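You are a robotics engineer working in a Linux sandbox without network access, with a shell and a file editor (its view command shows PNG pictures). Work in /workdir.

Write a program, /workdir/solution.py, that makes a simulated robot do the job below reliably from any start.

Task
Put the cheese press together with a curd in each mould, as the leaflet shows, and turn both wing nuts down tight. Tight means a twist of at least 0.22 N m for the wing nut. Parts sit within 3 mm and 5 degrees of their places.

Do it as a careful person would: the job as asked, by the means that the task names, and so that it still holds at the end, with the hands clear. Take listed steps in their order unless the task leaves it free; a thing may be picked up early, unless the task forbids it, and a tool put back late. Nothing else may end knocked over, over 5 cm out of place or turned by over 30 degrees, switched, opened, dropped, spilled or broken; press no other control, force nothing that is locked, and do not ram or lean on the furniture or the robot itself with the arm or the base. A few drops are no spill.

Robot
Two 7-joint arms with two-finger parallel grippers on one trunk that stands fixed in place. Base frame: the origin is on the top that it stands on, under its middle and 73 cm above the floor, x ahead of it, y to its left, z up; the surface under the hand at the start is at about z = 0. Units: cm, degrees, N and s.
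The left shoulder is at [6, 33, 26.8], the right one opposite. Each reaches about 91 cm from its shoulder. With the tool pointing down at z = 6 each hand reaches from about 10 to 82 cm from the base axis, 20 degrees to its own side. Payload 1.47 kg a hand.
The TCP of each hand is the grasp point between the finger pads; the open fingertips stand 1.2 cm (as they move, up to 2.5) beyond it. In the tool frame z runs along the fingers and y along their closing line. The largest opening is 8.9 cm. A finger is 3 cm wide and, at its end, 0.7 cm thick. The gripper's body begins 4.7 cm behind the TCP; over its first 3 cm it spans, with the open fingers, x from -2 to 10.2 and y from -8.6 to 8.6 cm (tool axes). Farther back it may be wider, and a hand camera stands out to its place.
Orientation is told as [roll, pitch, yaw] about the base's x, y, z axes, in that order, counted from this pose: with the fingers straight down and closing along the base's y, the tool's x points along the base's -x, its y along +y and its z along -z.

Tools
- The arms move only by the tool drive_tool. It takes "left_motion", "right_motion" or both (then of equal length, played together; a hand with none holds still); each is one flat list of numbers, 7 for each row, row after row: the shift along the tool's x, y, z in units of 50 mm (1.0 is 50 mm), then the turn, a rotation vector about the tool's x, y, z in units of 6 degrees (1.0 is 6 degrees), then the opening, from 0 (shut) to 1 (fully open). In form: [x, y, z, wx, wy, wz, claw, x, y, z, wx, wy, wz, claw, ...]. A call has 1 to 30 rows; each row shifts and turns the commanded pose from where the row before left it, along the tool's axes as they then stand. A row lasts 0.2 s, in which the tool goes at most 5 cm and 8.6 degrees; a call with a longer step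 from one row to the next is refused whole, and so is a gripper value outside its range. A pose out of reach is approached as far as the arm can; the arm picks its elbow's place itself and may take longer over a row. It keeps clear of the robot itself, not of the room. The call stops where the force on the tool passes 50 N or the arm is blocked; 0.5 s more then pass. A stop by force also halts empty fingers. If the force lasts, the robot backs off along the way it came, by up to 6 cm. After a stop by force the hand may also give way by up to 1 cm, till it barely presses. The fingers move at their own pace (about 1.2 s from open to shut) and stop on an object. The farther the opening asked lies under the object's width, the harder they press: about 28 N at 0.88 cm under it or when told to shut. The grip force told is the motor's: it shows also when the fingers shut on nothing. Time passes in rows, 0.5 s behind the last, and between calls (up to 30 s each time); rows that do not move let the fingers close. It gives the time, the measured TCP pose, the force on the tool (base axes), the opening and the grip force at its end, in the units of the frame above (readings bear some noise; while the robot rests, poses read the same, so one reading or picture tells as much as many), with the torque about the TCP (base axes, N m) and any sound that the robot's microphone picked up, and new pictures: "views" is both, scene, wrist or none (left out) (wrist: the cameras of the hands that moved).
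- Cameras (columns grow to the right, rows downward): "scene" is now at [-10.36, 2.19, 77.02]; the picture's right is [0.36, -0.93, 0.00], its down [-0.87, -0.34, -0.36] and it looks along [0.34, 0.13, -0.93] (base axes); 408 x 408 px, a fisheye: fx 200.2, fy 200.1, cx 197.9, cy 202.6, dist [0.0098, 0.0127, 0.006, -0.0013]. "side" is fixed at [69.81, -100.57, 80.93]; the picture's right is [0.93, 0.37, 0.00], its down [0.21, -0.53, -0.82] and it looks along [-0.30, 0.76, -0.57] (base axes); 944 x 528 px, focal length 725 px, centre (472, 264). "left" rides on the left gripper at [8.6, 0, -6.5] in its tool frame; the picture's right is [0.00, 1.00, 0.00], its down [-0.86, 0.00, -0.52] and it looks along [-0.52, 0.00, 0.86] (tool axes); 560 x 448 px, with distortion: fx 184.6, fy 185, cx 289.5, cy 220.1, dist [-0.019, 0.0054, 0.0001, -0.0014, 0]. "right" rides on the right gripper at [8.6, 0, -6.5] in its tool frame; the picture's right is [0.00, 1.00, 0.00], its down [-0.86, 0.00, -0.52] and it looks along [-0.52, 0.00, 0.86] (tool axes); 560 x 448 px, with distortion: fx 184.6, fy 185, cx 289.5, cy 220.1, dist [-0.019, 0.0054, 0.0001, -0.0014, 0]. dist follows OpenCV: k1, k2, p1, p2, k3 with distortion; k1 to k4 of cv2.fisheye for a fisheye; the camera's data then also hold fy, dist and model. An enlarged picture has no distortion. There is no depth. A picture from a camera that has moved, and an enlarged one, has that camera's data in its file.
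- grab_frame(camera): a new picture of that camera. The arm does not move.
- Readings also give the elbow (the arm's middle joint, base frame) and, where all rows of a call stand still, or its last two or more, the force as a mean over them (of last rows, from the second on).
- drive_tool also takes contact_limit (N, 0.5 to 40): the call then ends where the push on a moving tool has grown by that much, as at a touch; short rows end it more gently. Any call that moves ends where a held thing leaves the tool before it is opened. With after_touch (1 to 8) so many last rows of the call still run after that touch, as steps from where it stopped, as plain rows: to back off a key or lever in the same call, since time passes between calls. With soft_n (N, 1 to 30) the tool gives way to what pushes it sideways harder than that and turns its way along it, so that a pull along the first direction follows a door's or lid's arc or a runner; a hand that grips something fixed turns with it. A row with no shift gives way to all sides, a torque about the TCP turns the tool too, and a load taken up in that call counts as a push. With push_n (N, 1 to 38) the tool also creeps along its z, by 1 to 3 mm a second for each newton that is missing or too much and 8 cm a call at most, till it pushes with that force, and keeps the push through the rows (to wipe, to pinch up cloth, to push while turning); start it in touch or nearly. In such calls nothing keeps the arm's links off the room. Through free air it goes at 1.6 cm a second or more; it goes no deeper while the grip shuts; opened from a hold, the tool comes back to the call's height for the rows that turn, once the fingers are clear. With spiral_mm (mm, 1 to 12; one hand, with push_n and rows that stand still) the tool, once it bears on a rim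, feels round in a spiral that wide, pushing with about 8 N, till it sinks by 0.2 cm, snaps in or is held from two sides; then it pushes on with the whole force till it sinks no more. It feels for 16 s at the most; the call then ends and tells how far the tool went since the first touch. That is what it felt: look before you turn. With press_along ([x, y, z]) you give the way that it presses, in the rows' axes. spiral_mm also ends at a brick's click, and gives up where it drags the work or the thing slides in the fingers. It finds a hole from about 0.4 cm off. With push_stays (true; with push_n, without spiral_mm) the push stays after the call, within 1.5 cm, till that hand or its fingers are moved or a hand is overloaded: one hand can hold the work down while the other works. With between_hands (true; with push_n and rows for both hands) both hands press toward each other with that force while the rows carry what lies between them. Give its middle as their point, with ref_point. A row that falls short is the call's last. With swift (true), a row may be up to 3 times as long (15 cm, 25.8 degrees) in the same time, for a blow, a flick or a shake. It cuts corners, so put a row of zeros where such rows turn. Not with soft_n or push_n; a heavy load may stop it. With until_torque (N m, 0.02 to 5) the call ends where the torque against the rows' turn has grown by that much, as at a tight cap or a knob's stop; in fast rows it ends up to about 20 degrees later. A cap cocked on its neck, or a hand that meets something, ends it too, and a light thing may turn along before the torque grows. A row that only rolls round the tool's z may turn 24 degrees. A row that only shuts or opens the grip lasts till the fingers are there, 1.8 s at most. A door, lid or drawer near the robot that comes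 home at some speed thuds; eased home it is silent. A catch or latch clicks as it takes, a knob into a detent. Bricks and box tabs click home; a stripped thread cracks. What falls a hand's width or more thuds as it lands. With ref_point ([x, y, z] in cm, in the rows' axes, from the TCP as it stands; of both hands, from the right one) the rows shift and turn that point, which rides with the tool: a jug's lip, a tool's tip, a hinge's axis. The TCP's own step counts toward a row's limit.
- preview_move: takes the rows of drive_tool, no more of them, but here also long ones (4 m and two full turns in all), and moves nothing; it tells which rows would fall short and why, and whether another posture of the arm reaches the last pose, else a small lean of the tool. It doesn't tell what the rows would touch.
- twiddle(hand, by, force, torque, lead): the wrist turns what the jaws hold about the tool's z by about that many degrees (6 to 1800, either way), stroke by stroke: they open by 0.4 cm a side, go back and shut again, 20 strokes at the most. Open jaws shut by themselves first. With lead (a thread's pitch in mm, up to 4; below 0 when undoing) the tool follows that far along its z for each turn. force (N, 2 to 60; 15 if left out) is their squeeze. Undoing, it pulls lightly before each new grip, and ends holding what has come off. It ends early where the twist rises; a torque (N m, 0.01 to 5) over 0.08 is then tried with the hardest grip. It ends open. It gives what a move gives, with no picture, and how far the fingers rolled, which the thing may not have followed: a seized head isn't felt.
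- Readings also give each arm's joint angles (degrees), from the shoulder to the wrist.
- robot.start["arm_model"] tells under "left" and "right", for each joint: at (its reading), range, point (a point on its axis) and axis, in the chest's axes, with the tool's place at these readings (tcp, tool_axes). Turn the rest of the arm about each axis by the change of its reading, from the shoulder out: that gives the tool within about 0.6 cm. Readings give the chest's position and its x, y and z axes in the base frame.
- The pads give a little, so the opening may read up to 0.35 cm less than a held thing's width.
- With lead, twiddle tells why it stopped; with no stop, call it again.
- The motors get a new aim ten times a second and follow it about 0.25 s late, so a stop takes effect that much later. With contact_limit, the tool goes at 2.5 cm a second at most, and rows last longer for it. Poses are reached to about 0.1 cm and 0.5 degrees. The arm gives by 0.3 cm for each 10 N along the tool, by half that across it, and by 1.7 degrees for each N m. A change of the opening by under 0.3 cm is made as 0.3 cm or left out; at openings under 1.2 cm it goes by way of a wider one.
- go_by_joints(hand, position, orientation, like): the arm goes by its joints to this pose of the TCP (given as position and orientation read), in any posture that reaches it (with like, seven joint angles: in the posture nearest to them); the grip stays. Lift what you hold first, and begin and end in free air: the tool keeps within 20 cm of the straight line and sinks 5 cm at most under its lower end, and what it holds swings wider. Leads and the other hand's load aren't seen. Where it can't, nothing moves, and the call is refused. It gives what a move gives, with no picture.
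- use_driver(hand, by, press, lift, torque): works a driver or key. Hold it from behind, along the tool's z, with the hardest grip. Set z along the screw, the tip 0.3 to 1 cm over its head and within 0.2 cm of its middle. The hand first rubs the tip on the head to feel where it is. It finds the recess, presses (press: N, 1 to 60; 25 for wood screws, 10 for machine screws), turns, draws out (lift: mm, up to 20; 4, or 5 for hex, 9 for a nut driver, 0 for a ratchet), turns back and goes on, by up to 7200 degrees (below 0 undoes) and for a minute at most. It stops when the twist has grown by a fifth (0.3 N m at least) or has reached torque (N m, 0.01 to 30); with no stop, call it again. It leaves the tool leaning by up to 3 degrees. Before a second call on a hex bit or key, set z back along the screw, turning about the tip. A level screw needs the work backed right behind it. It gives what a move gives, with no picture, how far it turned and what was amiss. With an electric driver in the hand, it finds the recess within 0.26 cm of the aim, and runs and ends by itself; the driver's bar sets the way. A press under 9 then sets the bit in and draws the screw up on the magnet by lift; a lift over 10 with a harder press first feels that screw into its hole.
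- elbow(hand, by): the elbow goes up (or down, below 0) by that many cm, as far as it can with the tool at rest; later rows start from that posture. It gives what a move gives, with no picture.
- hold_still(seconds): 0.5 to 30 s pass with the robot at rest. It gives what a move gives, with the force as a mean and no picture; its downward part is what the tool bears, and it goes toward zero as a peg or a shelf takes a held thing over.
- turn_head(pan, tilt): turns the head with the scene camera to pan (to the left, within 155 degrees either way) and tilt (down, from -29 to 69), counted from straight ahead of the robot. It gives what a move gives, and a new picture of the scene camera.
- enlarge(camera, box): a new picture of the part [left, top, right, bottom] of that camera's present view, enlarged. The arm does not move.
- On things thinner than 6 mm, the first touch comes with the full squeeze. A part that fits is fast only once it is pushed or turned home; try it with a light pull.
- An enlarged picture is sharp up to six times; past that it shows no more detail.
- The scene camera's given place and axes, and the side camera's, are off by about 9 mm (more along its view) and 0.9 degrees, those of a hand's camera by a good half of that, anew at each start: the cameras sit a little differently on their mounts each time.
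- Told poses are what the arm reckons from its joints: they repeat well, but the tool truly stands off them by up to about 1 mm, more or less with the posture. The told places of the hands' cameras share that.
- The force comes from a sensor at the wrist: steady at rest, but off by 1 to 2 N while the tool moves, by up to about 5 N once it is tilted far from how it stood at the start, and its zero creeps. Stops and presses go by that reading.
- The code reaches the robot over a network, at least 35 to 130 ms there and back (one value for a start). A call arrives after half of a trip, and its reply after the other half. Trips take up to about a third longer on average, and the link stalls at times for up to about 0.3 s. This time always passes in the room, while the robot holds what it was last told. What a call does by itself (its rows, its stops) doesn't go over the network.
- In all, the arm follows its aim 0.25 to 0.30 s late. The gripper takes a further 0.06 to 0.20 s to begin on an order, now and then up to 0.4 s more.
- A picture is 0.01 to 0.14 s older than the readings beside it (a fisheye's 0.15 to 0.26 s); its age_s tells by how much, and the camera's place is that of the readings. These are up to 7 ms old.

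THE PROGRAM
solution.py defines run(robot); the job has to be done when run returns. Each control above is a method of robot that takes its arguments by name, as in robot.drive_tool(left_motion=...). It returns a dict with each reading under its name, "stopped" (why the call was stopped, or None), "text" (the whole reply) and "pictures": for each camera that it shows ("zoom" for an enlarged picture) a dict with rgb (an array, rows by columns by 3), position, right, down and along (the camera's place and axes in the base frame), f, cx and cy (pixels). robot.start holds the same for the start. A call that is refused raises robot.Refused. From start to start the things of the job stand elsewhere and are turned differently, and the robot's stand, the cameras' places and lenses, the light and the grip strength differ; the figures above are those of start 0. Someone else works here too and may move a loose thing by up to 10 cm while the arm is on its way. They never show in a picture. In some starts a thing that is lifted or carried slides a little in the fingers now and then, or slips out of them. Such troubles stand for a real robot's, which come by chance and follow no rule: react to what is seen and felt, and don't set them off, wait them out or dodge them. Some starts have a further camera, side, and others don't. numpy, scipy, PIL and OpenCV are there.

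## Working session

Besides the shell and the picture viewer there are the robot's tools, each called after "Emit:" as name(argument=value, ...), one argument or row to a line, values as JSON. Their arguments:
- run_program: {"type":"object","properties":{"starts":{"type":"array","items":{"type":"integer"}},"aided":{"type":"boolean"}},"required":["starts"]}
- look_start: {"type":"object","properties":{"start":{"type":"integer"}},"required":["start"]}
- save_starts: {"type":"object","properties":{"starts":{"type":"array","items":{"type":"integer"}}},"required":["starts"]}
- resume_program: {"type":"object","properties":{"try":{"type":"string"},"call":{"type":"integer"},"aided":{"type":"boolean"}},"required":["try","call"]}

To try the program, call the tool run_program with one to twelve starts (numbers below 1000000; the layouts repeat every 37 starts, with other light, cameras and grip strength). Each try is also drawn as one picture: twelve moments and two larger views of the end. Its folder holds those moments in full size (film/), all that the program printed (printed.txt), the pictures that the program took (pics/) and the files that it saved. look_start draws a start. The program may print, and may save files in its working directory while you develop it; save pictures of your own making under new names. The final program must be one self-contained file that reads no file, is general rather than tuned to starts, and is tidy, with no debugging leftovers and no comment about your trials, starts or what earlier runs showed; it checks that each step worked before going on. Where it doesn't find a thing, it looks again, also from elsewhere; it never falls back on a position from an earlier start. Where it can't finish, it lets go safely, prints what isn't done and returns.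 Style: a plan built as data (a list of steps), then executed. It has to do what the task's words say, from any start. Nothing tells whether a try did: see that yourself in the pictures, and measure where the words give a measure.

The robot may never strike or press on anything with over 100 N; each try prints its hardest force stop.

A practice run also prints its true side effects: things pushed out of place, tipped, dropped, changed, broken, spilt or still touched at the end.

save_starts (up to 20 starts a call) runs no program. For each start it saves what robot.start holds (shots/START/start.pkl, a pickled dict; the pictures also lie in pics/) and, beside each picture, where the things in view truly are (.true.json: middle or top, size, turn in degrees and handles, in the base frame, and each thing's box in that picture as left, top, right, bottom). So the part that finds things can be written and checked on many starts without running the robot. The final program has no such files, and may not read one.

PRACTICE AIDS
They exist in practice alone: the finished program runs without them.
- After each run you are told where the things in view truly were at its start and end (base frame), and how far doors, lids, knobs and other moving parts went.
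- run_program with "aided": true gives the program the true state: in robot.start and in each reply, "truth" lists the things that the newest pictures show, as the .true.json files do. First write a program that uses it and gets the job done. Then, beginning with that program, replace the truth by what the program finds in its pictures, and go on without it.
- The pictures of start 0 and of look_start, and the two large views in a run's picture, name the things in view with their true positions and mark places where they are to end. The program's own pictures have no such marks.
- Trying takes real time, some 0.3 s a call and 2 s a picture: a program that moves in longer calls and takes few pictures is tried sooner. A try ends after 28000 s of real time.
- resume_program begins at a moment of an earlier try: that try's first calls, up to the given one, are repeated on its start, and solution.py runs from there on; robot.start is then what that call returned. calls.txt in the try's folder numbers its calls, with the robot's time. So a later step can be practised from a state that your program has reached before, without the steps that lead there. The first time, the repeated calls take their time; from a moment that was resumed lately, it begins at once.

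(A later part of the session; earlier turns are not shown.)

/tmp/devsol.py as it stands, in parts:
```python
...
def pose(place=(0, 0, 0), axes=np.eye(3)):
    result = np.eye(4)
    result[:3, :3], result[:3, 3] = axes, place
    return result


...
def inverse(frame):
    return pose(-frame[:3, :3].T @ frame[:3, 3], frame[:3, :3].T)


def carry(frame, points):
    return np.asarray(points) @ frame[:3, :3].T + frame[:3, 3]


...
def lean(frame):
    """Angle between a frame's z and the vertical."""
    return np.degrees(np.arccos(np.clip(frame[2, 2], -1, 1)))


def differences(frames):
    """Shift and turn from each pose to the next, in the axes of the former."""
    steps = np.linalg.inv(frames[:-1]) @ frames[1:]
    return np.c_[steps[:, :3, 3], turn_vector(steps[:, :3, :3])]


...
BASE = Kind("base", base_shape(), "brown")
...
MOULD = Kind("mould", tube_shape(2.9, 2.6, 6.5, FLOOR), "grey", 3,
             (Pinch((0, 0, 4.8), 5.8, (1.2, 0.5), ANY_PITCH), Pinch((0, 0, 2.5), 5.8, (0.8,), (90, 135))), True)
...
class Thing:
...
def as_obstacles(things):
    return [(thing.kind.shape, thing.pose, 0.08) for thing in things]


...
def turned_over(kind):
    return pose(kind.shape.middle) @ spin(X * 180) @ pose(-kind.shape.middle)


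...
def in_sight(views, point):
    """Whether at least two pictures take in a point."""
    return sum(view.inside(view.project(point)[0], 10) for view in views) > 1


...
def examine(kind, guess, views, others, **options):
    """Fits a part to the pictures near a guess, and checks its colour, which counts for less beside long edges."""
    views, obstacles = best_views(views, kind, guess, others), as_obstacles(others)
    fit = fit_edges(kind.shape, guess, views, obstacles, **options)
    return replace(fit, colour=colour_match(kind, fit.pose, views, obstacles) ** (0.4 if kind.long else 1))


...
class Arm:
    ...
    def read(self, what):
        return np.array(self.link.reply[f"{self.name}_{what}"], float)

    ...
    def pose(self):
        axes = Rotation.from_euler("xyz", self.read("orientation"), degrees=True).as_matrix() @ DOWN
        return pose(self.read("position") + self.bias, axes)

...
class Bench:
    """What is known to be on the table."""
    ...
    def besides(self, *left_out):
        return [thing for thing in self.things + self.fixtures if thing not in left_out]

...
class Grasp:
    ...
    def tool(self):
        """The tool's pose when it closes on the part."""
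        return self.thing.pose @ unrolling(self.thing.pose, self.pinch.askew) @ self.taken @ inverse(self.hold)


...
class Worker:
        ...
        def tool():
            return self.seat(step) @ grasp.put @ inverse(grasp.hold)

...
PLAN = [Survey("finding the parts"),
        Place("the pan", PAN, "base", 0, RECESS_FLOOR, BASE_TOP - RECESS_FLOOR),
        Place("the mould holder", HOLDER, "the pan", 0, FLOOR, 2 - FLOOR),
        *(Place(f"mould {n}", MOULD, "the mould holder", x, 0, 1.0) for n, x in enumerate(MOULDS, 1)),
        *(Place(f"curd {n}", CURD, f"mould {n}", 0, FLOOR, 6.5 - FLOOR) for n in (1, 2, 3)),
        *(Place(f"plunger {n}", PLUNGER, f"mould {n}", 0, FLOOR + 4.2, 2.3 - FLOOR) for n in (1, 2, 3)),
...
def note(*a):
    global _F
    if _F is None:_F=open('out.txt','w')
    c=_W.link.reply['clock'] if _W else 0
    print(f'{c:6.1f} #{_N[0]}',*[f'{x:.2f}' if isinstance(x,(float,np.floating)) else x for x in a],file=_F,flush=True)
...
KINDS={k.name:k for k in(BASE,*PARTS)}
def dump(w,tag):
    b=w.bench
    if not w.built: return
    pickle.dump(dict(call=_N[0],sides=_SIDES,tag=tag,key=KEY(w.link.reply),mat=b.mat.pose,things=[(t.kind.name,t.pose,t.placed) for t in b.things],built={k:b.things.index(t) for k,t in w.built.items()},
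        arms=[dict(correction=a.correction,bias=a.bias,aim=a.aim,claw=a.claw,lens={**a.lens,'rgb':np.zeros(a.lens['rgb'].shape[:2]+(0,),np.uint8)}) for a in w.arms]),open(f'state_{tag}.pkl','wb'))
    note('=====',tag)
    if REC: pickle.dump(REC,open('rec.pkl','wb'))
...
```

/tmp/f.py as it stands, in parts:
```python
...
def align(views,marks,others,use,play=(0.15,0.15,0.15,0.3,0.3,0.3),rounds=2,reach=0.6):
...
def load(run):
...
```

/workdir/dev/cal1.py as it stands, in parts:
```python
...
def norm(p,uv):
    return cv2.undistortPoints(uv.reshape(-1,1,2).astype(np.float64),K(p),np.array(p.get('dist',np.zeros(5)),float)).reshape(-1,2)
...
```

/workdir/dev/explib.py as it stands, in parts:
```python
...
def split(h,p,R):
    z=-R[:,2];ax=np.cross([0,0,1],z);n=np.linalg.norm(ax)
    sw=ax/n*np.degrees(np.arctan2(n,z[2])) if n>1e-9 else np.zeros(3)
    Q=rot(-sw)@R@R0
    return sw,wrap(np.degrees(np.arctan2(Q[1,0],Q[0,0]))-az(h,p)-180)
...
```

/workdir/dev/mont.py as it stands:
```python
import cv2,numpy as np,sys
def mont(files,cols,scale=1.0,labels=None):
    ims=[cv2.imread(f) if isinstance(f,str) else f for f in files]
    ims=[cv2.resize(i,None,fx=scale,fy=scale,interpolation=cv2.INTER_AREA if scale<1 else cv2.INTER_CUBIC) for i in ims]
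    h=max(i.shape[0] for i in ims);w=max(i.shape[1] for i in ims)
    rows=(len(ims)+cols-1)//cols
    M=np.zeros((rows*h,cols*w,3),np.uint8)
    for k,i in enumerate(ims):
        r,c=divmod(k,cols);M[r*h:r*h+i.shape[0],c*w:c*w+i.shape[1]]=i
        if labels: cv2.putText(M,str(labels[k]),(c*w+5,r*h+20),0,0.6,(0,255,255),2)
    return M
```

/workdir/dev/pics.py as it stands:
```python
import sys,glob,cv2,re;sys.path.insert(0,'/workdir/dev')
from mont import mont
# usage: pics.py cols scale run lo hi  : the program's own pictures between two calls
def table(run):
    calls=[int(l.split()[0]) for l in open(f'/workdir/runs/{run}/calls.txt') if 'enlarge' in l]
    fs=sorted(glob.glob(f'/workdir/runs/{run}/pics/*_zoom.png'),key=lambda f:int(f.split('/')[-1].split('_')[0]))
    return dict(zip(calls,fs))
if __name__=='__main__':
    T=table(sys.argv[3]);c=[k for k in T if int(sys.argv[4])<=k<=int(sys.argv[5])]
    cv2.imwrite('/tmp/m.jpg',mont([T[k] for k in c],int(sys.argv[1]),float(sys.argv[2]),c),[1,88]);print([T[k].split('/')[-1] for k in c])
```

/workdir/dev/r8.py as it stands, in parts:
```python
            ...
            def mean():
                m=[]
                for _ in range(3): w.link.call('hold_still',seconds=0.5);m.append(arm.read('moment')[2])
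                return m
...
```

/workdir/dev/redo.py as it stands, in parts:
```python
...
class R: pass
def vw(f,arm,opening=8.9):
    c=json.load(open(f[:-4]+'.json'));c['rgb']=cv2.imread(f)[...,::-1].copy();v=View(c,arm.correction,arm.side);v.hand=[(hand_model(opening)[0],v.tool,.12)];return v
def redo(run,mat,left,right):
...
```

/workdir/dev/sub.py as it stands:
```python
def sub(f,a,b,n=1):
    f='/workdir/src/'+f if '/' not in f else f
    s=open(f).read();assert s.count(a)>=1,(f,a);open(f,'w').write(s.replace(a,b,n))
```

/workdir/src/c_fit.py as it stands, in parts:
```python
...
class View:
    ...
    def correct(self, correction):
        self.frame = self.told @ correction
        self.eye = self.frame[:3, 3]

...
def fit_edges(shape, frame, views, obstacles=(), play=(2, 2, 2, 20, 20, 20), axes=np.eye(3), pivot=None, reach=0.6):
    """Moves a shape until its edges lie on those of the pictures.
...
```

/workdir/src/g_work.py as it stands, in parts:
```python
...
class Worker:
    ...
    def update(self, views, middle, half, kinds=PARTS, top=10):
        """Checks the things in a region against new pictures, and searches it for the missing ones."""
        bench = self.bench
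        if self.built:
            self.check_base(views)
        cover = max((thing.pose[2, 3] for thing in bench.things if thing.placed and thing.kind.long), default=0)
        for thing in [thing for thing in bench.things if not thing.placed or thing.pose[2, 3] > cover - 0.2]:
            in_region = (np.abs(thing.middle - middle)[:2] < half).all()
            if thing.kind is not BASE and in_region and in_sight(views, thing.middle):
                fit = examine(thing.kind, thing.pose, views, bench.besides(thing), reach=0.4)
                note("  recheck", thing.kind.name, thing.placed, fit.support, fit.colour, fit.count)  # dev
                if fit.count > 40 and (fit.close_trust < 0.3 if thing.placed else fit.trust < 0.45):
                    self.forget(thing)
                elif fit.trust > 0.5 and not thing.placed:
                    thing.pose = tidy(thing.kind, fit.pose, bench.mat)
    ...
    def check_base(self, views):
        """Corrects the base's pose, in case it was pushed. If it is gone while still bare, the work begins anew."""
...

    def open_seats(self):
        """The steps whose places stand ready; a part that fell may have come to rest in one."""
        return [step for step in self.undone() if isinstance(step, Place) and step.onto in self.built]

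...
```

```bash
cd /workdir && python3 - <<'E'
exec(open('dev/sub.py').read())
sub('g_work.py','''        if self.built:
            self.check_base(views)
        cover =''','''        if self.built:
            self.check_base(views)
            self.align(views)
        cover =''')
sub('g_work.py','''    def open_seats(self):''','''    def align(self, views):
        """Corrects each picture's camera a little, so that all the pictures by one hand agree about the base."""
        base = self.built["base"]
        obstacles = as_obstacles(self.bench.besides(base))
        for arm in self.arms:
            own = [view for view in views if view.side == arm.side]
            agreed = fit_edges(BASE.shape, base.pose, own, obstacles, play=(1, 1, 0.001, 0.001, 0.001, 2)).pose
            for view in own:
                fit = fit_edges(BASE.shape, agreed, [view], obstacles, play=(0.15, 0.15, 0.15, 0.3, 0.3, 0.3),
                                pivot=carry(inverse(agreed), view.eye))
                note("  align", differences(np.array([view.frame, agreed @ inverse(fit.pose) @ view.frame]))[0], fit.support, fit.count)  # dev
                if fit.support > 0.4 and fit.count > 80:
                    view.correct(inverse(view.told) @ agreed @ inverse(fit.pose) @ view.frame)

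    def open_seats(self):''')
E
grep -H "TROUBLE" runs/04[47]_*/out.txt runs/050_*/out.txt | cut -c1-150 | head -70; ls runs/050_start52 | grep state | tr '\n' ' '
```

```text
runs/044_start37/out.txt: 167.3 #109 TROUBLE the pan is not as it should be between the fingers 
runs/044_start40/out.txt: 221.0 #132 TROUBLE the fingers missed the mould holder 
runs/044_start45/out.txt: 616.9 #428 TROUBLE the spacer has shifted 
runs/044_start47/out.txt: 302.3 #185 TROUBLE the fingers missed the mould 
runs/044_start47/out.txt: 797.5 #531 TROUBLE no washer is to be seen 
runs/044_start47/out.txt: 831.4 #557 TROUBLE the washer is no longer where it was 
runs/044_start47/out.txt:1033.2 #694 TROUBLE the washer is no longer where it was 
runs/044_start57/out.txt: 490.5 #328 TROUBLE the fingers missed the plunger 
runs/044_start57/out.txt: 813.1 #565 TROUBLE no washer is to be seen 
runs/044_start67/out.txt: 209.1 #125 TROUBLE the mould holder is no longer where it was 
runs/044_start68/out.txt: 531.4 #363 TROUBLE the right hand has no free way 
runs/044_start71/out.txt: 813.4 #573 TROUBLE the fingers missed the wing nut 
runs/044_start71/out.txt:1203.9 #839 TROUBLE no wing nut is to be seen 
runs/044_start71/out.txt:1433.5 #995 TROUBLE the wing nut is no longer where it was 
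runs/044_start71/out.txt:1719.2 #1194 TROUBLE no wing nut is to be seen 
runs/044_start71/out.txt:2011.1 #1397 TROUBLE no wing nut is to be seen 
runs/044_start71/out.txt:2297.8 #1603 TROUBLE no wing nut is to be seen 
runs/044_start71/out.txt:2587.3 #1808 TROUBLE no wing nut is to be seen 
runs/044_start71/out.txt:2867.2 #2002 TROUBLE the wing nut is no longer where it was 
runs/044_start71/out.txt:3176.6 #2212 TROUBLE the wing nut is no longer where it was 
runs/044_start71/out.txt:3458.2 #2410 TROUBLE no wing nut is to be seen 
runs/044_start71/out.txt:3752.5 #2615 TROUBLE no wing nut is to be seen 
runs/044_start71/out.txt:4048.9 #2821 TROUBLE no wing nut is to be seen 
runs/044_start71/out.txt:4339.8 #3025 TROUBLE no wing nut is to be seen 
runs/044_start71/out.txt:4499.3 #3133 TROUBLE the wing nut is no longer where it was 
runs/044_start71/out.txt:4653.6 #3241 TROUBLE the wing nut is no longer where it was 
runs/047_start42/out.txt: 251.4 #157 TROUBLE the fingers missed the mould 
runs/047_start46/out.txt: 367.7 #245 TROUBLE the fingers missed the curd 
runs/047_start46/out.txt: 937.1 #679 TROUBLE the right hand did not get there: stopped in row 10 (right hand): the held thing left the tool; the comma
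runs/047_start46/out.txt:1221.8 #879 TROUBLE no wing nut is to be seen 
runs/047_start46/out.txt:1518.6 #1081 TROUBLE no wing nut is to be seen 
runs/047_start46/out.txt:1822.2 #1286 TROUBLE no wing nut is to be seen 
runs/047_start46/out.txt:2124.1 #1491 TROUBLE no wing nut is to be seen 
runs/047_start46/out.txt:2426.2 #1696 TROUBLE no wing nut is to be seen 
runs/047_start46/out.txt:2726.1 #1901 TROUBLE no wing nut is to be seen 
runs/047_start46/out.txt:3020.0 #2106 TROUBLE no wing nut is to be seen 
runs/047_start46/out.txt:3316.9 #2311 TROUBLE no wing nut is to be seen 
runs/047_start46/out.txt:3614.2 #2516 TROUBLE no wing nut is to be seen 
runs/047_start46/out.txt:3914.9 #2721 TROUBLE no wing nut is to be seen 
runs/047_start46/out.txt:4218.0 #2926 TROUBLE no wing nut is to be seen 
runs/047_start46/out.txt:4522.5 #3131 TROUBLE no wing nut is to be seen 
runs/047_start46/out.txt:4825.4 #3336 TROUBLE no wing nut is to be seen 
runs/047_start49/out.txt: 319.2 #215 TROUBLE the mould is not as it should be between the fingers 
runs/047_start49/out.txt: 400.6 #268 TROUBLE the right hand did not get there: stopped in row 1 (right hand): the held thing left the tool; the comman
runs/047_start49/out.txt: 472.1 #320 TROUBLE the right hand did not get there: stopped in row 3 (right hand): the held thing left the tool; the comman
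runs/047_start49/out.txt:1109.9 #794 TROUBLE the right hand did not get there: stopped in row 3 (right hand): the held thing left the tool; the comman
runs/047_start51/out.txt: 191.8 #126 TROUBLE the mould holder is no longer where it was 
runs/047_start54/out.txt: 811.6 #582 TROUBLE the right hand has no free way 
runs/047_start54/out.txt: 813.5 #583 TROUBLE the right hand has no free way 
runs/047_start54/out.txt: 815.5 #584 TROUBLE the right hand has no free way 
runs/047_start54/out.txt: 817.4 #585 TROUBLE the right hand has no free way 
runs/047_start54/out.txt: 819.4 #586 TROUBLE the right hand has no free way 
runs/047_start54/out.txt: 821.3 #587 TROUBLE the right hand has no free way 
runs/047_start54/out.txt: 823.3 #588 TROUBLE the right hand has no free way 
runs/047_start54/out.txt: 825.3 #589 TROUBLE the right hand has no free way 
runs/047_start54/out.txt: 827.3 #590 TROUBLE the right hand has no free way 
runs/047_start54/out.txt: 829.4 #591 TROUBLE the right hand has no free way 
runs/047_start54/out.txt: 831.4 #592 TROUBLE the right hand has no free way 
runs/047_start54/out.txt: 833.4 #593 TROUBLE the right hand has no free way 
runs/047_start54/out.txt: 835.4 #594 TROUBLE the right hand has no free way 
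runs/047_start54/out.txt: 837.4 #595 TROUBLE the right hand has no free way 
runs/047_start54/out.txt: 839.5 #596 TROUBLE the right hand has no free way 
runs/047_start55/out.txt: 177.4 #109 TROUBLE the fingers met something beside the pan 
runs/047_start55/out.txt: 248.8 #162 TROUBLE the pan does not sit in its place 
runs/047_start55/out.txt: 293.1 #198 TROUBLE the pan does not sit in its place 
runs/047_start55/out.txt: 332.4 #231 TROUBLE the mould holder is no longer where it was 
runs/047_start55/out.txt: 941.2 #651 TROUBLE the press bar has caught on something on its way down 
runs/047_start55/out.txt:1072.5 #752 TROUBLE no mould holder is to be seen 
runs/047_start55/out.txt:1245.9 #849 TROUBLE the base is no longer where it was 
runs/047_start55/out.txt:1358.3 #939 TROUBLE the base is not to be seen 
state_00.pkl state_01.pkl state_02.pkl state_03.pkl state_04.pkl state_05.pkl state_06.pkl state_07.pkl state_08.pkl state_09.pkl state_10.pkl state_11.pkl state_12.pkl state_13.pkl state_14.pkl state_15.pkl state_16.pkl state_17.pkl state_18.pkl state_19.pkl state_20.pkl state_21.pkl state_22.pkl state_r681.pkl state_r747.pkl state_t261.pkl state_t375.pkl 
```

```bash
cd /workdir && cat > /tmp/g.py <<'E'
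exec(open('/workdir/dev/redo.py').read())
import re,os
LOG=[]
def note(*a):
    if a[0]=='  align': LOG.append(np.r_[a[1],a[2],a[3]])
cases=[]
for f in sorted(glob.glob('/workdir/runs/04[47]_*/state_t*.pkl')+glob.glob('/workdir/runs/050_*/state_t*.pkl')):
    run=f.split('/')[-2];n=int(re.findall(r'_t(\d+)',f)[0])
    if n>900 or sum(c[0]==run for c in cases)>=3: continue
    cases.append((run,n,f))
tot=[]
for run,n,f in cases[int(sys.argv[1])::2]:
    d=pickle.load(open(f,'rb'));T=table(run)
    last=max((pickle.load(open(g,'rb')) for g in glob.glob(f'/workdir/runs/{run}/state_*.pkl')),key=lambda e:e['call'])
    L=open(f'/workdir/runs/{run}/out.txt').read().split('\n')
    end=next((int(l.split()[1][1:]) for l in L if ' things ' in l and int(l.split()[1][1:])>n),None)
    if end is None or end-n>45: continue
    r=R();r.start=pickle.load(open(f'/workdir/shots/{int(run.split("start")[1])%37}/start.pkl','rb'));w=Worker(r,PLAN)
    for a,x in zip(w.arms,d['arms']): a.correction=x['correction']
    w.bench=Bench(d['mat']);w.bench.things=[Thing(KINDS[k],p,pl) for k,p,pl in d['things']];w.built={k:w.bench.things[i] for k,i in d['built'].items()}
    K=[k for k in T if n<k<=end and k in last['sides']][-4:]
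    V=[vw(T[k],w.arms[last['sides'][k]=='right']) for k in K]
    if len(V)<2: continue
    def score():
        return np.array([examine(t.kind,t.pose,V,w.bench.besides(t),reach=.4).support for t in things])
    things=[t for t in w.bench.things if not t.placed and in_sight(V,t.middle)]
    w.check_base(V)
    s0=score();LOG.clear();t0=time.time();w.align(V);t1=time.time()-t0;s1=score()
    ok=np.maximum(s0,s1)>.45
    if ok.any():
        G=np.array(LOG) if LOG else np.zeros((1,8))
        print(run,n,len(w.built),f'{s0[ok].mean():.2f} -> {s1[ok].mean():.2f}  worst change {(s1-s0)[ok].min():.2f} n={ok.sum()} {t1:.1f}s','shift',np.abs(G[:,:3]).max().round(2),'turn',np.abs(G[:,3:6]).max().round(2),G[:,6].round(2),G[:,7].astype(int),flush=True)
E
(python3 /tmp/g.py 0 > /tmp/g0.txt 2>&1 &) ; python3 /tmp/g.py 1 > /tmp/g1.txt 2>&1; sleep 15; cat /tmp/g0.txt /tmp/g1.txt | sort
```

```text
044_start37 109 2 0.88 -> 0.88  worst change -0.00 n=3 0.1s shift 0.03 turn 0.11 [0.   0.   0.87 0.9 ] [  0   0 226 204]
044_start40 132 3 0.80 -> 0.79  worst change -0.06 n=17 0.2s shift 0.03 turn 0.11 [0.91 0.68 0.68 0.82] [118 210 254 280]
044_start47 185 5 0.86 -> 0.86  worst change -0.01 n=11 0.2s shift 0.06 turn 0.07 [0.94 0.94 0.91 0.85] [285 132  23 339]
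044_start47 531 17 0.83 -> 0.85  worst change 0.01 n=2 0.2s shift 0.05 turn 0.07 [0.9  0.95 0.77 0.91] [251  83 115 243]
044_start47 557 17 0.82 -> 0.83  worst change 0.01 n=2 0.1s shift 0.04 turn 0.06 [0.   0.   0.82 0.89] [  0   0 119 216]
044_start57 328 10 0.88 -> 0.88  worst change 0.00 n=5 0.1s shift 0.02 turn 0.06 [0.96 0.   0.92 0.9 ] [ 18   0 253 127]
044_start57 565 18 0.75 -> 0.77  worst change 0.01 n=2 0.2s shift 0.05 turn 0.09 [0.89 0.92 0.81 0.84] [237 143 226 251]
044_start67 125 3 0.85 -> 0.85  worst change -0.03 n=16 0.2s shift 0.04 turn 0.08 [0.92 0.84 0.84 0.86] [178 149 300 204]
047_start42 157 4 0.86 -> 0.89  worst change -0.01 n=9 0.2s shift 0.07 turn 0.1 [0.92 0.93 0.94 0.91] [302 254  70 242]
047_start46 245 7 0.86 -> 0.86  worst change -0.01 n=8 0.2s shift 0.04 turn 0.06 [0.96 0.93 0.92 0.93] [ 44 148 240 113]
047_start49 215 6 0.79 -> 0.78  worst change -0.01 n=4 0.1s shift 0.01 turn 0.01 [0.   0.91 0.  ] [ 0 99  0]
047_start49 320 8 0.79 -> 0.79  worst change -0.01 n=8 0.2s shift 0.1 turn 0.1 [0.86 0.93 0.82 0.78] [195 135 224 128]
047_start51 126 3 0.84 -> 0.85  worst change -0.00 n=5 0.1s shift 0.08 turn 0.08 [0.   0.89 0.83 0.86] [  0  50 278  55]
047_start55 109 2 0.85 -> 0.85  worst change 0.00 n=3 0.1s shift 0.05 turn 0.1 [0.   0.   0.88 0.91] [  0   0 396 219]
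047_start59 272 8 0.87 -> 0.86  worst change -0.01 n=4 0.1s shift 0.03 turn 0.09 [0.9  0.   0.92 0.9 ] [ 72   0  19 233]
050_start43 158 4 0.84 -> 0.84  worst change -0.01 n=10 0.2s shift 0.08 turn 0.09 [0.88 0.96 0.9  0.83] [155 134 296  73]
050_start52 261 7 0.79 -> 0.79  worst change -0.04 n=13 0.2s shift 0.05 turn 0.13 [0.89 0.89 0.85 0.91] [316 251 270 257]
050_start52 375 10 0.80 -> 0.80  worst change -0.01 n=10 0.2s shift 0.02 turn 0.08 [0.9  0.82 0.89 0.9 ] [ 92 113 277 260]
050_start58 128 3 0.78 -> 0.79  worst change -0.00 n=11 0.2s shift 0.09 turn 0.11 [0.85 0.8  0.76 0.83] [ 92 286 320 251]
050_start58 275 7 0.82 -> 0.83  worst change -0.01 n=11 0.2s shift 0.09 turn 0.09 [0.93 0.93 0.87 0.89] [148 138 339 283]
050_start58 649 19 0.82 -> 0.85  worst change 0.03 n=1 0.2s shift 0.03 turn 0.08 [0.65 0.82 0.87 0.89] [ 29 139 181  96]
050_start61 286 8 0.77 -> 0.81  worst change -0.00 n=10 0.2s shift 0.11 turn 0.16 [0.93 0.91 0.83 0.87] [183 109 308 269]
050_start63 133 3 0.76 -> 0.74  worst change -0.15 n=17 0.2s shift 0.06 turn 0.15 [0.84 0.6  0.74 0.85] [ 81 182 239 216]
050_start63 330 9 0.78 -> 0.79  worst change -0.01 n=8 0.2s shift 0.07 turn 0.15 [0.95 0.84 0.87 0.84] [209 129 283 310]
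050_start63 527 15 0.67 -> 0.67  worst change -0.01 n=6 0.2s shift 0.11 turn 0.13 [0.85 0.71 0.82 0.86] [286 327 149 247]
050_start64 449 15 0.89 -> 0.90  worst change -0.00 n=2 0.2s shift 0.05 turn 0.07 [0.86 0.9  0.88 0.8 ] [285 268 284 251]
050_start65 566 19 0.81 -> 0.83  worst change 0.02 n=1 0.2s shift 0.05 turn 0.04 [0.9  0.91 0.83 0.88] [139 103 156 123]
050_start66 766 20 0.77 -> 0.78  worst change 0.01 n=1 0.1s shift 0.04 turn 0.07 [0.96 0.67 0.84 0.92] [ 10  85 201  53]
050_start69 310 9 0.78 -> 0.78  worst change 0.00 n=4 0.1s shift 0.02 turn 0.04 [0.   0.   0.89 0.  ] [  0   0 239   0]
```

```bash
cd /workdir && cat > /tmp/h.py <<'E'
exec(open('/workdir/dev/redo.py').read())
def note(*a):
    if a[0] in ('things',): print(*a)
def DEBUG(*a): pass
t0=time.time()
w,T,V=redo('052_start80',[13],(17,49),(57,89))
for t in w.bench.things:
    f=examine(t.kind,t.pose,V,w.bench.besides(t),reach=.4);print(t.kind.name,t.middle,round(lean(t.pose)),round(f.support,2),round(f.trust,2))
print(time.time()-t0)
pickle.dump(dict(things=[(t.kind.name,t.pose) for t in w.bench.things],mat=w.bench.mat.pose,corr=[a.correction for a in w.arms]),open('/tmp/s80b.pkl','wb'))
E
python3 /tmp/h.py 2>&1 | tail -32; cat /tmp/a.py | head -30
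```

```text
things [('base', [35.4, 3.9, 10.2], 0)]
things [('pan', [25.9, 34.4, 2.0], 0), ('mould holder', [38.7, 34.4, 2.7], 0), ('guide bar', [19.4, 3.0, 1.6], 28), ('press bar', [47.3, 6.6, 1.9], 0), ('mould', [26.0, -23.2, 4.3], 0), ('mould', [15.7, -19.0, 3.2], 0), ('mould', [22.1, -34.8, 4.2], 0), ('curd', [33.1, -26.1, 3.1], 0), ('curd', [33.1, -17.7, 3.1], 0), ('curd', [31.7, -32.8, 3.1], 0), ('plunger', [41.4, -17.6, 4.6], 0), ('plunger', [41.4, -26.1, 4.6], 0), ('plunger', [39.8, -32.8, 4.6], 0), ('spacer', [50.3, 30.1, 5.0], 0), ('spacer', [47.9, 25.4, 5.0], 0), ('wing nut', [47.9, -16.0, 1.9], 91), ('wing nut', [53.0, -36.6, 0.9], 91), ('washer', [47.9, 37.4, 2.0], 0), ('washer', [47.9, 42.9, 2.0], 0)]
things [('pan', [25.9, 34.4, 2.0], 0), ('mould holder', [38.7, 34.4, 2.7], 0), ('guide bar', [19.4, 3.0, 1.6], 28), ('press bar', [47.3, 6.6, 1.9], 0), ('mould', [26.0, -23.2, 4.3], 0), ('mould', [15.7, -19.0, 3.3], 0), ('mould', [22.1, -34.8, 4.2], 0), ('curd', [33.1, -26.1, 3.1], 0), ('curd', [33.1, -17.7, 3.1], 0), ('curd', [31.7, -32.8, 3.1], 0), ('plunger', [41.4, -17.7, 4.6], 0), ('plunger', [41.4, -26.1, 4.6], 0), ('plunger', [39.8, -32.8, 4.6], 0), ('spacer', [50.3, 30.1, 5.0], 0), ('spacer', [47.9, 25.4, 5.0], 0), ('wing nut', [47.9, -16.1, 1.9], 90), ('wing nut', [53.1, -36.6, 0.9], 91), ('washer', [47.9, 37.4, 2.0], 0), ('washer', [47.9, 42.9, 2.0], 0)]
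base [35.35  3.91 10.18] 0 0.9 0.87
pan [25.91 34.42  2.  ] 0 0.79 0.76
mould holder [38.71 34.39  2.7 ] 0 0.89 0.87
guide bar [19.39  3.04  1.59] 28 0.9 0.88
press bar [47.27  6.58  1.9 ] 0 0.91 0.89
mould [ 26.03 -23.18   4.25] 0 0.76 0.76
mould [ 15.66 -19.01   3.25] 0 0.72 0.69
mould [ 22.1  -34.75   4.25] 0 0.72 0.72
curd [ 33.13 -26.15   3.08] 0 0.79 0.77
curd [ 33.1  -17.66   3.08] 0 0.77 0.75
curd [ 31.67 -32.82   3.08] 0 0.84 0.82
plunger [ 41.38 -17.66   4.6 ] 0 0.81 0.79
plunger [ 41.4  -26.14   4.6 ] 0 0.8 0.78
plunger [ 39.83 -32.82   4.6 ] 0 0.82 0.8
spacer [50.3  30.07  5.  ] 0 0.88 0.87
spacer [47.89 25.39  5.  ] 0 0.89 0.89
wing nut [ 47.95 -16.05   1.86] 90 0.79 0.79
wing nut [ 53.05 -36.63   0.86] 91 0.72 0.62
washer [47.91 37.37  2.  ] 0 0.8 0.76
washer [47.93 42.87  2.01] 0 0.8 0.78
21.38882303237915
exec(open('/workdir/dev/redo.py').read())
w,T,V=redo('052_start80',[13],(17,49),(57,89))
pickle.dump(dict(corr=[a.correction for a in w.arms],mat=w.bench.mat.pose,things=[(t.kind.name,t.pose,t.placed) for t in w.bench.things]),open('/tmp/s80.pkl','wb'))
for t in w.bench.loose(MOULD):
    for fr in (t.pose,t.pose@turned_over(MOULD)):
        f=examine(MOULD,fr,V,w.bench.besides(t),reach=0.8);print(t.middle,round(lean(f.pose)),f.support,f.colour,f.count,(f.trust-.3)*f.count)
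for a in w.arms: print('corr',a.name,a.correction[:3,3],turn_vector(a.correction[:3,:3]))
from mont import mont
ims=[]
for i,v in enumerate(V[9:]):
    im=v.rgb[...,::-1].copy()
    for t in w.bench.things:
        sh=t.kind.shape;fr=t.pose;P=carry(fr,sh.outline(carry(inverse(fr),v.eye)));ok=v.open_to(P,[(sh,fr,-.03)])
        for u in v.project(P[ok])[0]: cv2.circle(im,tuple(np.round(u*16).astype(int).tolist()),8,(255,0,255),-1,cv2.LINE_AA,4)
    cv2.imwrite(f'/tmp/o{i}.png',im);ims.append(f'/tmp/o{i}.png')
cv2.imwrite('/tmp/m.jpg',mont(ims,3,1.0,list(range(len(ims)))),[1,90])
```

```bash
cd /workdir && cat > /tmp/i.py <<'E'
exec(open('/workdir/dev/redo.py').read())
import re,os
def note(*a): pass
def both(v,p,others,tag):
    sway=0.01 if lean(p)<0.01 or lean(p)>179.99 else 9
    a=examine(MOULD,p,[v],others,play=(.5,.5,.05,sway,sway,5))
    b=examine(MOULD,a.pose@turned_over(MOULD),[v],others,play=(.5,.5,.05,sway,sway,5))
    print(tag,f'lean {lean(p):.0f} as thought {a.support:.2f} {a.colour:.2f} n{a.count} | over {b.support:.2f} {b.colour:.2f} n{b.count} | diff {b.support-a.support:.2f}',flush=True)
d=pickle.load(open('/tmp/s80.pkl','rb'));T=table('052_start80');a=R();a.correction=d['corr'][1];a.side=-1
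things=[Thing(KINDS[n],p) for n,p,_ in d['things']]
print([k for k in T if 150<k<330])
for k in [k for k in T if 150<k<300]:
    v=vw(T[k],a)
    for t in things:
        if t.kind is MOULD and np.linalg.norm(t.middle-v.tool[:3,3])<13: both(v,t.pose,[o for o in things if o is not t],f'80 #{k} {t.middle}')
for run in sorted(glob.glob('/workdir/runs/050_*')+glob.glob('/workdir/runs/047_*')):
    run=run.split('/')[-1];T=table(run);S=sorted((pickle.load(open(g,'rb')) for g in glob.glob(f'/workdir/runs/{run}/state_*.pkl')),key=lambda e:e['call'])
    L=open(f'/workdir/runs/{run}/out.txt').read().split('\n');pend=False
    for l in L:
        w=l.split()
        if len(w)>4 and w[2]=='grasp': pend=w[4]=='mould' and w[5]!='holder'
        if pend and len(w)>3 and w[2]=='refit' and w[3]=='mould' and w[4]!='holder':
            pend=False;n=int(w[1][1:]);d=[s for s in S if s['call']<n][-1]
            if n not in T or n not in S[-1]['sides']: continue
            i=S[-1]['sides'][n]=='right';a=R();a.correction=d['arms'][i]['correction'];a.side=1-2*i;v=vw(T[n],a)
            things=[Thing(KINDS[k],p) for k,p,_ in d['things']];M=[t for t in things if t.kind is MOULD]
            if not M: continue
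            tip=carry(v.tool,Z*9);t=min(M,key=lambda t:np.linalg.norm(t.middle-tip))
            if np.linalg.norm(t.middle-tip)<5: both(v,t.pose,[o for o in things if o is not t],f'{run} #{n}')
E
python3 /tmp/i.py 2>&1 | awk '{print}' | cut -c1-140
```

```text
[155, 162, 166, 169, 173, 179, 184, 191, 199, 203, 207, 211, 216, 226, 230, 234, 238, 249, 256, 260, 264, 269, 274, 281, 285, 299, 306, 310,
80 #155 [ 22.23 -34.81   4.25] lean 0 as thought 0.88 0.99 n86 | over 0.93 0.99 n58 | diff 0.06
80 #162 [ 22.23 -34.81   4.25] lean 0 as thought 0.25 0.68 n88 | over 0.31 0.74 n61 | diff 0.06
80 #184 [ 15.8 -19.1   3.4] lean 177 as thought 0.80 0.99 n78 | over 0.93 0.99 n81 | diff 0.12
80 #191 [ 15.8 -19.1   3.4] lean 177 as thought 0.28 0.95 n40 | over 0.27 0.73 n41 | diff -0.01
80 #249 [ 15.8 -19.1   3.4] lean 177 as thought 0.44 0.92 n76 | over 0.65 0.91 n97 | diff 0.21
80 #256 [ 15.8 -19.1   3.4] lean 177 as thought 0.31 0.72 n64 | over 0.25 0.59 n84 | diff -0.06
80 #285 [ 15.8 -19.1   3.4] lean 177 as thought 0.11 0.05 n33 | over 0.10 0.04 n47 | diff -0.00
047_start41 #151 lean 0 as thought 0.92 0.98 n97 | over 0.93 0.98 n72 | diff 0.01
047_start41 #179 lean 17 as thought 0.95 0.99 n97 | over 0.60 0.99 n73 | diff -0.35
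047_start41 #216 lean 0 as thought 0.78 0.97 n96 | over 0.82 0.97 n78 | diff 0.05
047_start42 #152 lean 0 as thought 0.92 0.93 n97 | over 0.93 0.95 n72 | diff 0.02
047_start42 #182 lean 22 as thought 0.94 0.94 n96 | over 0.94 0.95 n71 | diff 0.00
047_start42 #208 lean 0 as thought 0.77 0.97 n97 | over 0.83 0.97 n78 | diff 0.06
047_start42 #236 lean 0 as thought 0.87 0.96 n97 | over 0.91 0.95 n71 | diff 0.03
047_start46 #154 lean 0 as thought 0.91 0.96 n96 | over 0.92 0.97 n71 | diff 0.01
047_start46 #182 lean 11 as thought 0.83 0.94 n92 | over 0.89 0.94 n80 | diff 0.06
047_start46 #207 lean 16 as thought 0.94 0.99 n91 | over 0.90 0.99 n80 | diff -0.04
047_start48 #157 lean 0 as thought 0.88 0.99 n96 | over 0.95 0.99 n71 | diff 0.07
047_start48 #186 lean 0 as thought 0.91 0.91 n96 | over 0.94 0.95 n71 | diff 0.03
047_start48 #214 lean 0 as thought 0.86 0.99 n97 | over 0.88 0.98 n78 | diff 0.02
047_start49 #153 lean 0 as thought 0.91 0.93 n96 | over 0.95 0.96 n71 | diff 0.04
047_start49 #182 lean 0 as thought 0.86 0.99 n96 | over 0.96 0.99 n71 | diff 0.10
047_start49 #208 lean 16 as thought 0.92 0.99 n91 | over 0.88 0.99 n80 | diff -0.04
047_start49 #234 lean 15 as thought 0.77 0.99 n92 | over 0.85 0.99 n80 | diff 0.08
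047_start50 #164 lean 0 as thought 0.92 0.99 n86 | over 0.96 0.99 n58 | diff 0.03
047_start50 #195 lean 0 as thought 0.85 0.96 n97 | over 0.92 0.97 n78 | diff 0.07
047_start50 #226 lean 0 as thought 0.83 0.98 n96 | over 0.84 0.99 n78 | diff 0.02
047_start51 #176 lean 0 as thought 0.91 0.99 n96 | over 0.98 0.99 n71 | diff 0.07
047_start51 #205 lean 0 as thought 0.92 0.99 n96 | over 0.97 0.99 n71 | diff 0.05
047_start51 #239 lean 17 as thought 0.95 0.99 n96 | over 0.90 0.99 n79 | diff -0.05
047_start53 #159 lean 18 as thought 0.91 0.91 n96 | over 0.57 0.94 n73 | diff -0.34
047_start53 #189 lean 0 as thought 0.81 0.99 n97 | over 0.86 0.99 n78 | diff 0.06
047_start53 #227 lean 11 as thought 0.87 0.95 n97 | over 0.78 0.94 n79 | diff -0.10
047_start54 #154 lean 0 as thought 0.92 0.99 n97 | over 0.97 0.99 n72 | diff 0.05
047_start54 #186 lean 0 as thought 0.91 0.96 n97 | over 0.93 0.97 n71 | diff 0.02
047_start54 #219 lean 14 as thought 0.85 0.99 n91 | over 0.91 0.99 n80 | diff 0.06
047_start55 #288 lean 0 as thought 0.92 0.91 n86 | over 0.97 0.93 n58 | diff 0.05
047_start55 #320 lean 0 as thought 0.86 0.95 n96 | over 0.90 0.96 n78 | diff 0.05
047_start55 #349 lean 0 as thought 0.85 0.99 n96 | over 0.90 0.99 n78 | diff 0.05
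047_start59 #154 lean 0 as thought 0.90 0.99 n97 | over 0.97 0.99 n72 | diff 0.07
047_start59 #179 lean 0 as thought 0.91 0.99 n97 | over 0.96 0.99 n72 | diff 0.04
047_start59 #207 lean 0 as thought 0.90 0.96 n96 | over 0.93 0.96 n71 | diff 0.02
047_start60 #153 lean 0 as thought 0.91 0.99 n96 | over 0.97 0.99 n70 | diff 0.07
047_start60 #179 lean 0 as thought 0.89 0.99 n96 | over 0.96 0.99 n71 | diff 0.07
047_start60 #208 lean 0 as thought 0.90 0.90 n97 | over 0.93 0.90 n72 | diff 0.03
050_start108 #154 lean 0 as thought 0.90 0.99 n97 | over 0.98 0.98 n71 | diff 0.08
050_start108 #179 lean 0 as thought 0.92 0.99 n97 | over 0.97 0.99 n71 | diff 0.05
050_start108 #205 lean 0 as thought 0.93 0.99 n97 | over 0.94 0.99 n78 | diff 0.00
050_start43 #153 lean 0 as thought 0.91 0.99 n96 | over 0.98 0.99 n70 | diff 0.06
050_start43 #208 lean 0 as thought 0.89 0.99 n97 | over 0.95 0.99 n77 | diff 0.07
050_start43 #242 lean 0 as thought 0.86 0.98 n97 | over 0.94 0.98 n77 | diff 0.08
050_start52 #152 lean 0 as thought 0.90 0.96 n95 | over 0.95 0.97 n70 | diff 0.05
050_start52 #183 lean 0 as thought 0.89 0.99 n96 | over 0.94 0.99 n78 | diff 0.05
050_start52 #216 lean 0 as thought 0.88 0.98 n89 | over 0.90 0.98 n80 | diff 0.02
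050_start58 #177 lean 0 as thought 0.89 0.98 n96 | over 0.91 0.99 n71 | diff 0.02
050_start58 #207 lean 0 as thought 0.86 0.99 n96 | over 0.95 0.99 n71 | diff 0.08
050_start58 #240 lean 16 as thought 0.93 0.91 n96 | over 0.58 0.93 n72 | diff -0.35
050_start61 #152 lean 0 as thought 0.91 0.99 n96 | over 0.93 0.99 n71 | diff 0.02
050_start61 #182 lean 0 as thought 0.88 0.99 n97 | over 0.91 0.99 n78 | diff 0.02
050_start61 #221 lean 20 as thought 0.81 0.98 n91 | over 0.88 0.99 n80 | diff 0.07
050_start62 #152 lean 0 as thought 0.90 0.98 n97 | over 0.92 0.99 n71 | diff 0.02
050_start62 #184 lean 0 as thought 0.86 0.94 n96 | over 0.94 0.95 n70 | diff 0.08
050_start62 #215 lean 0 as thought 0.87 0.98 n97 | over 0.88 0.98 n77 | diff 0.01
050_start63 #182 lean 0 as thought 0.89 0.94 n95 | over 0.89 0.95 n70 | diff -0.01
050_start63 #210 lean 0 as thought 0.92 0.89 n83 | over 0.99 0.94 n54 | diff 0.07
050_start63 #242 lean 15 as thought 0.83 0.98 n91 | over 0.90 0.99 n80 | diff 0.07
050_start64 #147 lean 0 as thought 0.90 0.99 n96 | over 0.93 0.99 n71 | diff 0.03
050_start64 #173 lean 0 as thought 0.91 0.88 n96 | over 0.93 0.90 n70 | diff 0.01
050_start64 #199 lean 0 as thought 0.80 0.95 n97 | over 0.81 0.97 n78 | diff 0.01
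050_start65 #153 lean 0 as thought 0.89 0.98 n96 | over 0.96 0.99 n71 | diff 0.07
050_start65 #179 lean 0 as thought 0.89 0.98 n96 | over 0.96 0.99 n71 | diff 0.07
050_start65 #212 lean 0 as thought 0.87 0.97 n96 | over 0.91 0.98 n70 | diff 0.04
050_start66 #152 lean 0 as thought 0.92 0.99 n97 | over 0.97 0.99 n72 | diff 0.05
050_start66 #178 lean 0 as thought 0.86 0.99 n97 | over 0.95 0.99 n71 | diff 0.09
050_start66 #212 lean 0 as thought 0.82 0.99 n97 | over 0.86 0.98 n78 | diff 0.04
050_start69 #154 lean 0 as thought 0.88 0.98 n97 | over 0.97 0.98 n72 | diff 0.09
050_start69 #185 lean 0 as thought 0.94 0.91 n87 | over 0.98 0.95 n59 | diff 0.05
050_start69 #219 lean 0 as thought 0.82 0.97 n96 | over 0.87 0.97 n78 | diff 0.05
050_start70 #153 lean 0 as thought 0.90 0.99 n97 | over 0.98 0.99 n72 | diff 0.08
050_start70 #178 lean 16 as thought 0.95 0.82 n97 | over 0.67 0.90 n74 | diff -0.28
050_start70 #213 lean 0 as thought 0.92 0.93 n97 | over 0.93 0.95 n72 | diff 0.01
```

```bash
cd /workdir && cat src/e_arm.py; cat runs/052_start72/printed.txt | head -20
```

```text
# ---------------------------------------------------------------- arms

class Trouble(Exception):
    """Something did not go as planned; the step may be tried again."""


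class Lost(Trouble):
    """A thing has to be looked for, first near the place where it was last known."""

    def __init__(self, message, thing):
        super().__init__(message)
        self.kind, self.place = thing.kind, thing.middle


class Link:
    """The robot, and its newest readings."""

    def __init__(self, robot):
        self.robot, self.reply = robot, robot.start

    def call(self, control, **arguments):
        try:
            self.reply = getattr(self.robot, control)(**arguments)
        except self.robot.Refused as refusal:
            raise Trouble(f"{control} was refused: {refusal}") from refusal
        return self.reply["stopped"]


class Arm:
    """One arm with its gripper and camera.

    Its moves are laid out in coordinates of its own: distance and bearing from the shoulder, height,
    the tool's swing from the vertical (two numbers) and the wrist's twist.
    """

    TWIST_LIMIT = 155

    def __init__(self, link, name):
        self.link, self.name = link, name
        self.side = 1 if name == "left" else -1
        self.shoulder = np.array([6, 33 * self.side, 26.8])
        self.correction = np.eye(4)
        self.lens = link.robot.start["pictures"][name]
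        self.bias = View(self.lens, self.correction, self.side).tool[:3, 3] - self.read("position")
        self.aim, self.claw = self.pose, FULL_OPENING
        self.rest = self.frame(np.array([32, 55 * self.side, 38, 0, 0, 35 * self.side]))

    def read(self, what):
        return np.array(self.link.reply[f"{self.name}_{what}"], float)

    @property
    def pose(self):
        axes = Rotation.from_euler("xyz", self.read("orientation"), degrees=True).as_matrix() @ DOWN
        return pose(self.read("position") + self.bias, axes)

    @property
    def twist(self):
        return self.coordinates(self.aim)[5]

    @property
    def tangled(self):
        """Whether the wrist is folded over backwards or a joint is wound up, which leaves the arm little room."""
        joints = self.read("joint angles")
        return joints[5] < 0 or np.abs(joints[2::2]).max() > 168

    def coordinates(self, frame):
        away = frame[:2, 3] - self.shoulder[:2]
        tilt = swing(Z, -frame[:3, 2])
        twist = wrap(heading(turn(-tilt) @ frame[:3, 0]) - heading(away))
        return np.array([np.hypot(*away), heading(away), frame[2, 3], tilt[0], tilt[1], twist])

    def frame(self, coordinates):
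        distance, bearing, height, *tilt, twist = coordinates
        place = self.shoulder * [1, 1, 0] + turn(Z * bearing) @ X * distance + Z * height
        return pose(place, turn([*tilt, 0]) @ turn(Z * (bearing + twist + 180)) @ DOWN)

    def between(self, start, end, step, turn_step=8.0):
        """The poses that lead from one pose to another; a long way bends round the shoulder."""
        first, last = self.coordinates(start), self.coordinates(end)
        if abs(first[5]) > self.TWIST_LIMIT + 10:
            wrist = self.side * self.read("joint angles")[6]
            first[5] = wrist + wrap(first[5] - wrist)
        if abs(last[5]) > self.TWIST_LIMIT + 10:
            last[5] = first[5] + wrap(last[5] - first[5])
        straight = np.linalg.norm(end[:3, 3] - start[:3, 3]) < 12

        def sample(count):
            shares = np.arange(count + 1) / count
            frames = np.array([self.frame(first + share * (last - first)) for share in shares])
            if straight:
                frames[:, :3, 3] = start[:3, 3] + np.outer(shares, end[:3, 3] - start[:3, 3])
            return frames

        shifts, turns = np.linalg.norm(differences(sample(10)).reshape(-1, 2, 3), axis=2).max(0)
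        return list(sample(int(np.ceil(10.3 * max(shifts / step, turns / turn_step, 0.01))))[1:])

    def path(self, way, step, turn_step=8.0, pause=1):
        frames = [self.aim]
        for target in way:
            if not np.allclose(target, frames[-1], atol=1e-4):
                frames += [frames[-1]] * pause * (len(frames) > 1) + self.between(frames[-1], target, step, turn_step)
        return frames

    def rows(self, frames, claw):
        steps = differences(np.array(frames)) / [5, 5, 5, 6, 6, 6]
        return {f"{self.name}_motion": np.c_[steps, np.full(len(steps), claw / FULL_OPENING)].ravel().tolist()}

    def reconciled(self, aim):
        """Rows count from the commanded pose, which is not told. Reckoned from the rows alone, it would drift."""
        error = turn_vector(self.pose[:3, :3] @ aim[:3, :3].T)
        return pose(self.pose[:3, 3], turn(0.3 * error) @ aim[:3, :3])

    def follow(self, frames, **options):
        """Drives along poses that begin with the present aim. Returns whether a touch asked for ended it."""
        for first in range(0, len(frames) - 1, 30):
            piece = frames[first:first + 31]
            stopped = self.link.call("drive_tool", **self.rows(piece, self.claw), **options)
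            short = not alike(piece[-1], self.pose, 1.5, 6)
            self.aim = self.pose if stopped or short or "push_n" in options else self.reconciled(piece[-1])
            if stopped and options and "left the tool" not in stopped:
                return True
            if stopped or short and "push_n" not in options:
                raise Trouble(f"the {self.name} hand did not get there: {stopped or 'it fell short'}")
        return False

    def move(self, *way, step=4.5, **options):
        return self.follow(self.path(way, step), **options)

    def roll(self, angle, step=23.0, **options):
        """Turns about the tool's own axis, clockwise as seen from above. Returns whether a twist ended it."""
        shares = np.linspace(0, 1, 1 + int(np.ceil(abs(angle) / step)))
        return self.follow([self.aim @ spin(Z * angle * share) for share in shares], **options)

    def grip(self, opening):
        self.claw = min(max(opening, 0), FULL_OPENING)
        for _ in range(2):
            with contextlib.suppress(Trouble):
                return self.follow([self.aim] * 2)

    def settle(self):
        """Waits for the fingers to come to rest: on a soft thing they work to and fro at first."""
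        openings = []
        while len(openings) < 4 or np.ptp(openings[-4:]) > 0.13 and len(openings) < 14:
            self.link.call("hold_still", seconds=0.5)
            openings.append(self.read("opening"))

    def get_clear(self):
        """Rises as far as the joints allow; a wrist that is wound up is turned back first."""
        wrist = self.side * self.read("joint angles")[6]
        with contextlib.suppress(Trouble):
            if abs(wrist) > 168:
                self.roll(90 * np.sign(wrist))
            heights = (raised(self.aim, height) for height in (20, 14, 8, 4) if self.aim[2, 3] + height < 44)
            self.move(next(filter(self.reaches, heights), self.aim))

    def untangle(self):
        """Goes to rest by the joints, in the arm's natural posture."""
        angles = Rotation.from_matrix(self.rest[:3, :3] @ DOWN).as_euler("xyz", degrees=True)
        self.link.call("go_by_joints", hand=self.name, position=self.rest[:3, 3].tolist(), orientation=angles.tolist(),
                       like=[-55, -35, 0, 125, 0, 90, 35])
        self.aim = self.pose

    def may_reach(self, frame):
        """A quick test that rules out poses beyond this arm, and those that would stretch it straight."""
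        along = frame[:3, 2]
        flange = frame[:3, 3] - 24.7 * along - self.shoulder
        outward = unit(flange * [1, 1, 0])
        wrist = flange - 7.6 * unit(outward - along * (outward @ along))
        if np.abs(frame - self.aim)[:2].max() < 1e-6:       # straight up from where the hand is
            return np.linalg.norm(wrist) < 63.5
        distance, bearing, *_, twist = self.coordinates(frame)
        return (abs(twist) <= self.TWIST_LIMIT and np.hypot(*flange[:2]) > 17 and np.linalg.norm(wrist) < 62.5
                and distance > 8 and abs(bearing) < 125)

    def forearm(self, frame):
        """Points along the wrist and the forearm, and the room that they need, for the arm picks its elbow's place."""
        along = frame[:3, 2]
        flange = frame[:3, 3] - 24.7 * along
        inward = unit(self.shoulder + 10 * Z - flange)
        wrist = flange + 7.6 * unit(inward - along * (inward @ along))
        return wrist + np.outer((0, 7, 14, 21), inward), np.array([3.5, 3, 2.5, 2.5]) + 3.5 * np.hypot(*along[:2])

    def reaches(self, *way):
        if not all(map(self.may_reach, way)):
            return False
        for coarseness in (1, 2, 4, 8):
            frames = self.path(way, 8 * coarseness, 20 * coarseness, pause=0)
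            if len(frames) <= 31:
                break
        if len(frames) < 2:
            return True
        try:
            return "fall short" not in self.link.robot.preview_move(**self.rows(frames, self.claw))["text"]
        except self.link.robot.Refused:
            return False

    def viewpoint(self, target, bearing, down, distance, above=15):
        """The tool pose that has the camera look at a target, which then shows above the picture's middle."""
        axes = turn(Z * bearing) @ turn(Y * (down - 58.9 - above)) @ DOWN
        eye = target - distance * turn(Z * bearing) @ turn(Y * down) @ X
        return pose(eye - axes @ CAMERA[:3, 3], axes)

    def picture(self, points):
        """An enlarged picture that takes in these points, as far as the camera does, once the arm has come to rest."""
        self.link.call("hold_still", seconds=0.5)
        local = carry(inverse(self.pose @ CAMERA @ self.correction), points)
        pixels = local[:, :2] / np.maximum(local[:, 2:], 0.5) * self.lens["f"] + [self.lens["cx"], self.lens["cy"]]
        limit = np.array(self.lens["rgb"].shape[1::-1])
        low, high = np.clip(pixels.min(0), 0, limit), np.clip(pixels.max(0), 0, limit)
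        half = limit * np.clip(((high - low) / limit).max() / 2, 1 / 12, 0.49)
        middle = np.clip((low + high) / 2, half, limit - half)
        reply = self.link.robot.enlarge(camera=self.name, box=np.r_[middle - half, middle + half].tolist())
        view = View(reply["pictures"]["zoom"], self.correction, self.side)
        view.hand = [(hand_model(round(float(self.read("opening")), 1))[0], view.tool, 0.12)]
        return view
At plunger 3: the right hand did not get there: stopped in row 6 (right hand): the held thing left the tool; the commanded pose is now the measured one
At plunger 3: no plunger is to be seen
At plunger 3: no plunger is to be seen
At plunger 3: no plunger is to be seen
At plunger 3: no plunger is to be seen
At plunger 3: no plunger is to be seen
At plunger 3: no plunger is to be seen
Not done: plunger 3, spacer 1, spacer 2, the guide bar, the press bar, washer 1, washer 2, wing nut 1, wing nut 2, running down wing nut 2, running down wing nut 1, tightening the wing nuts.
```

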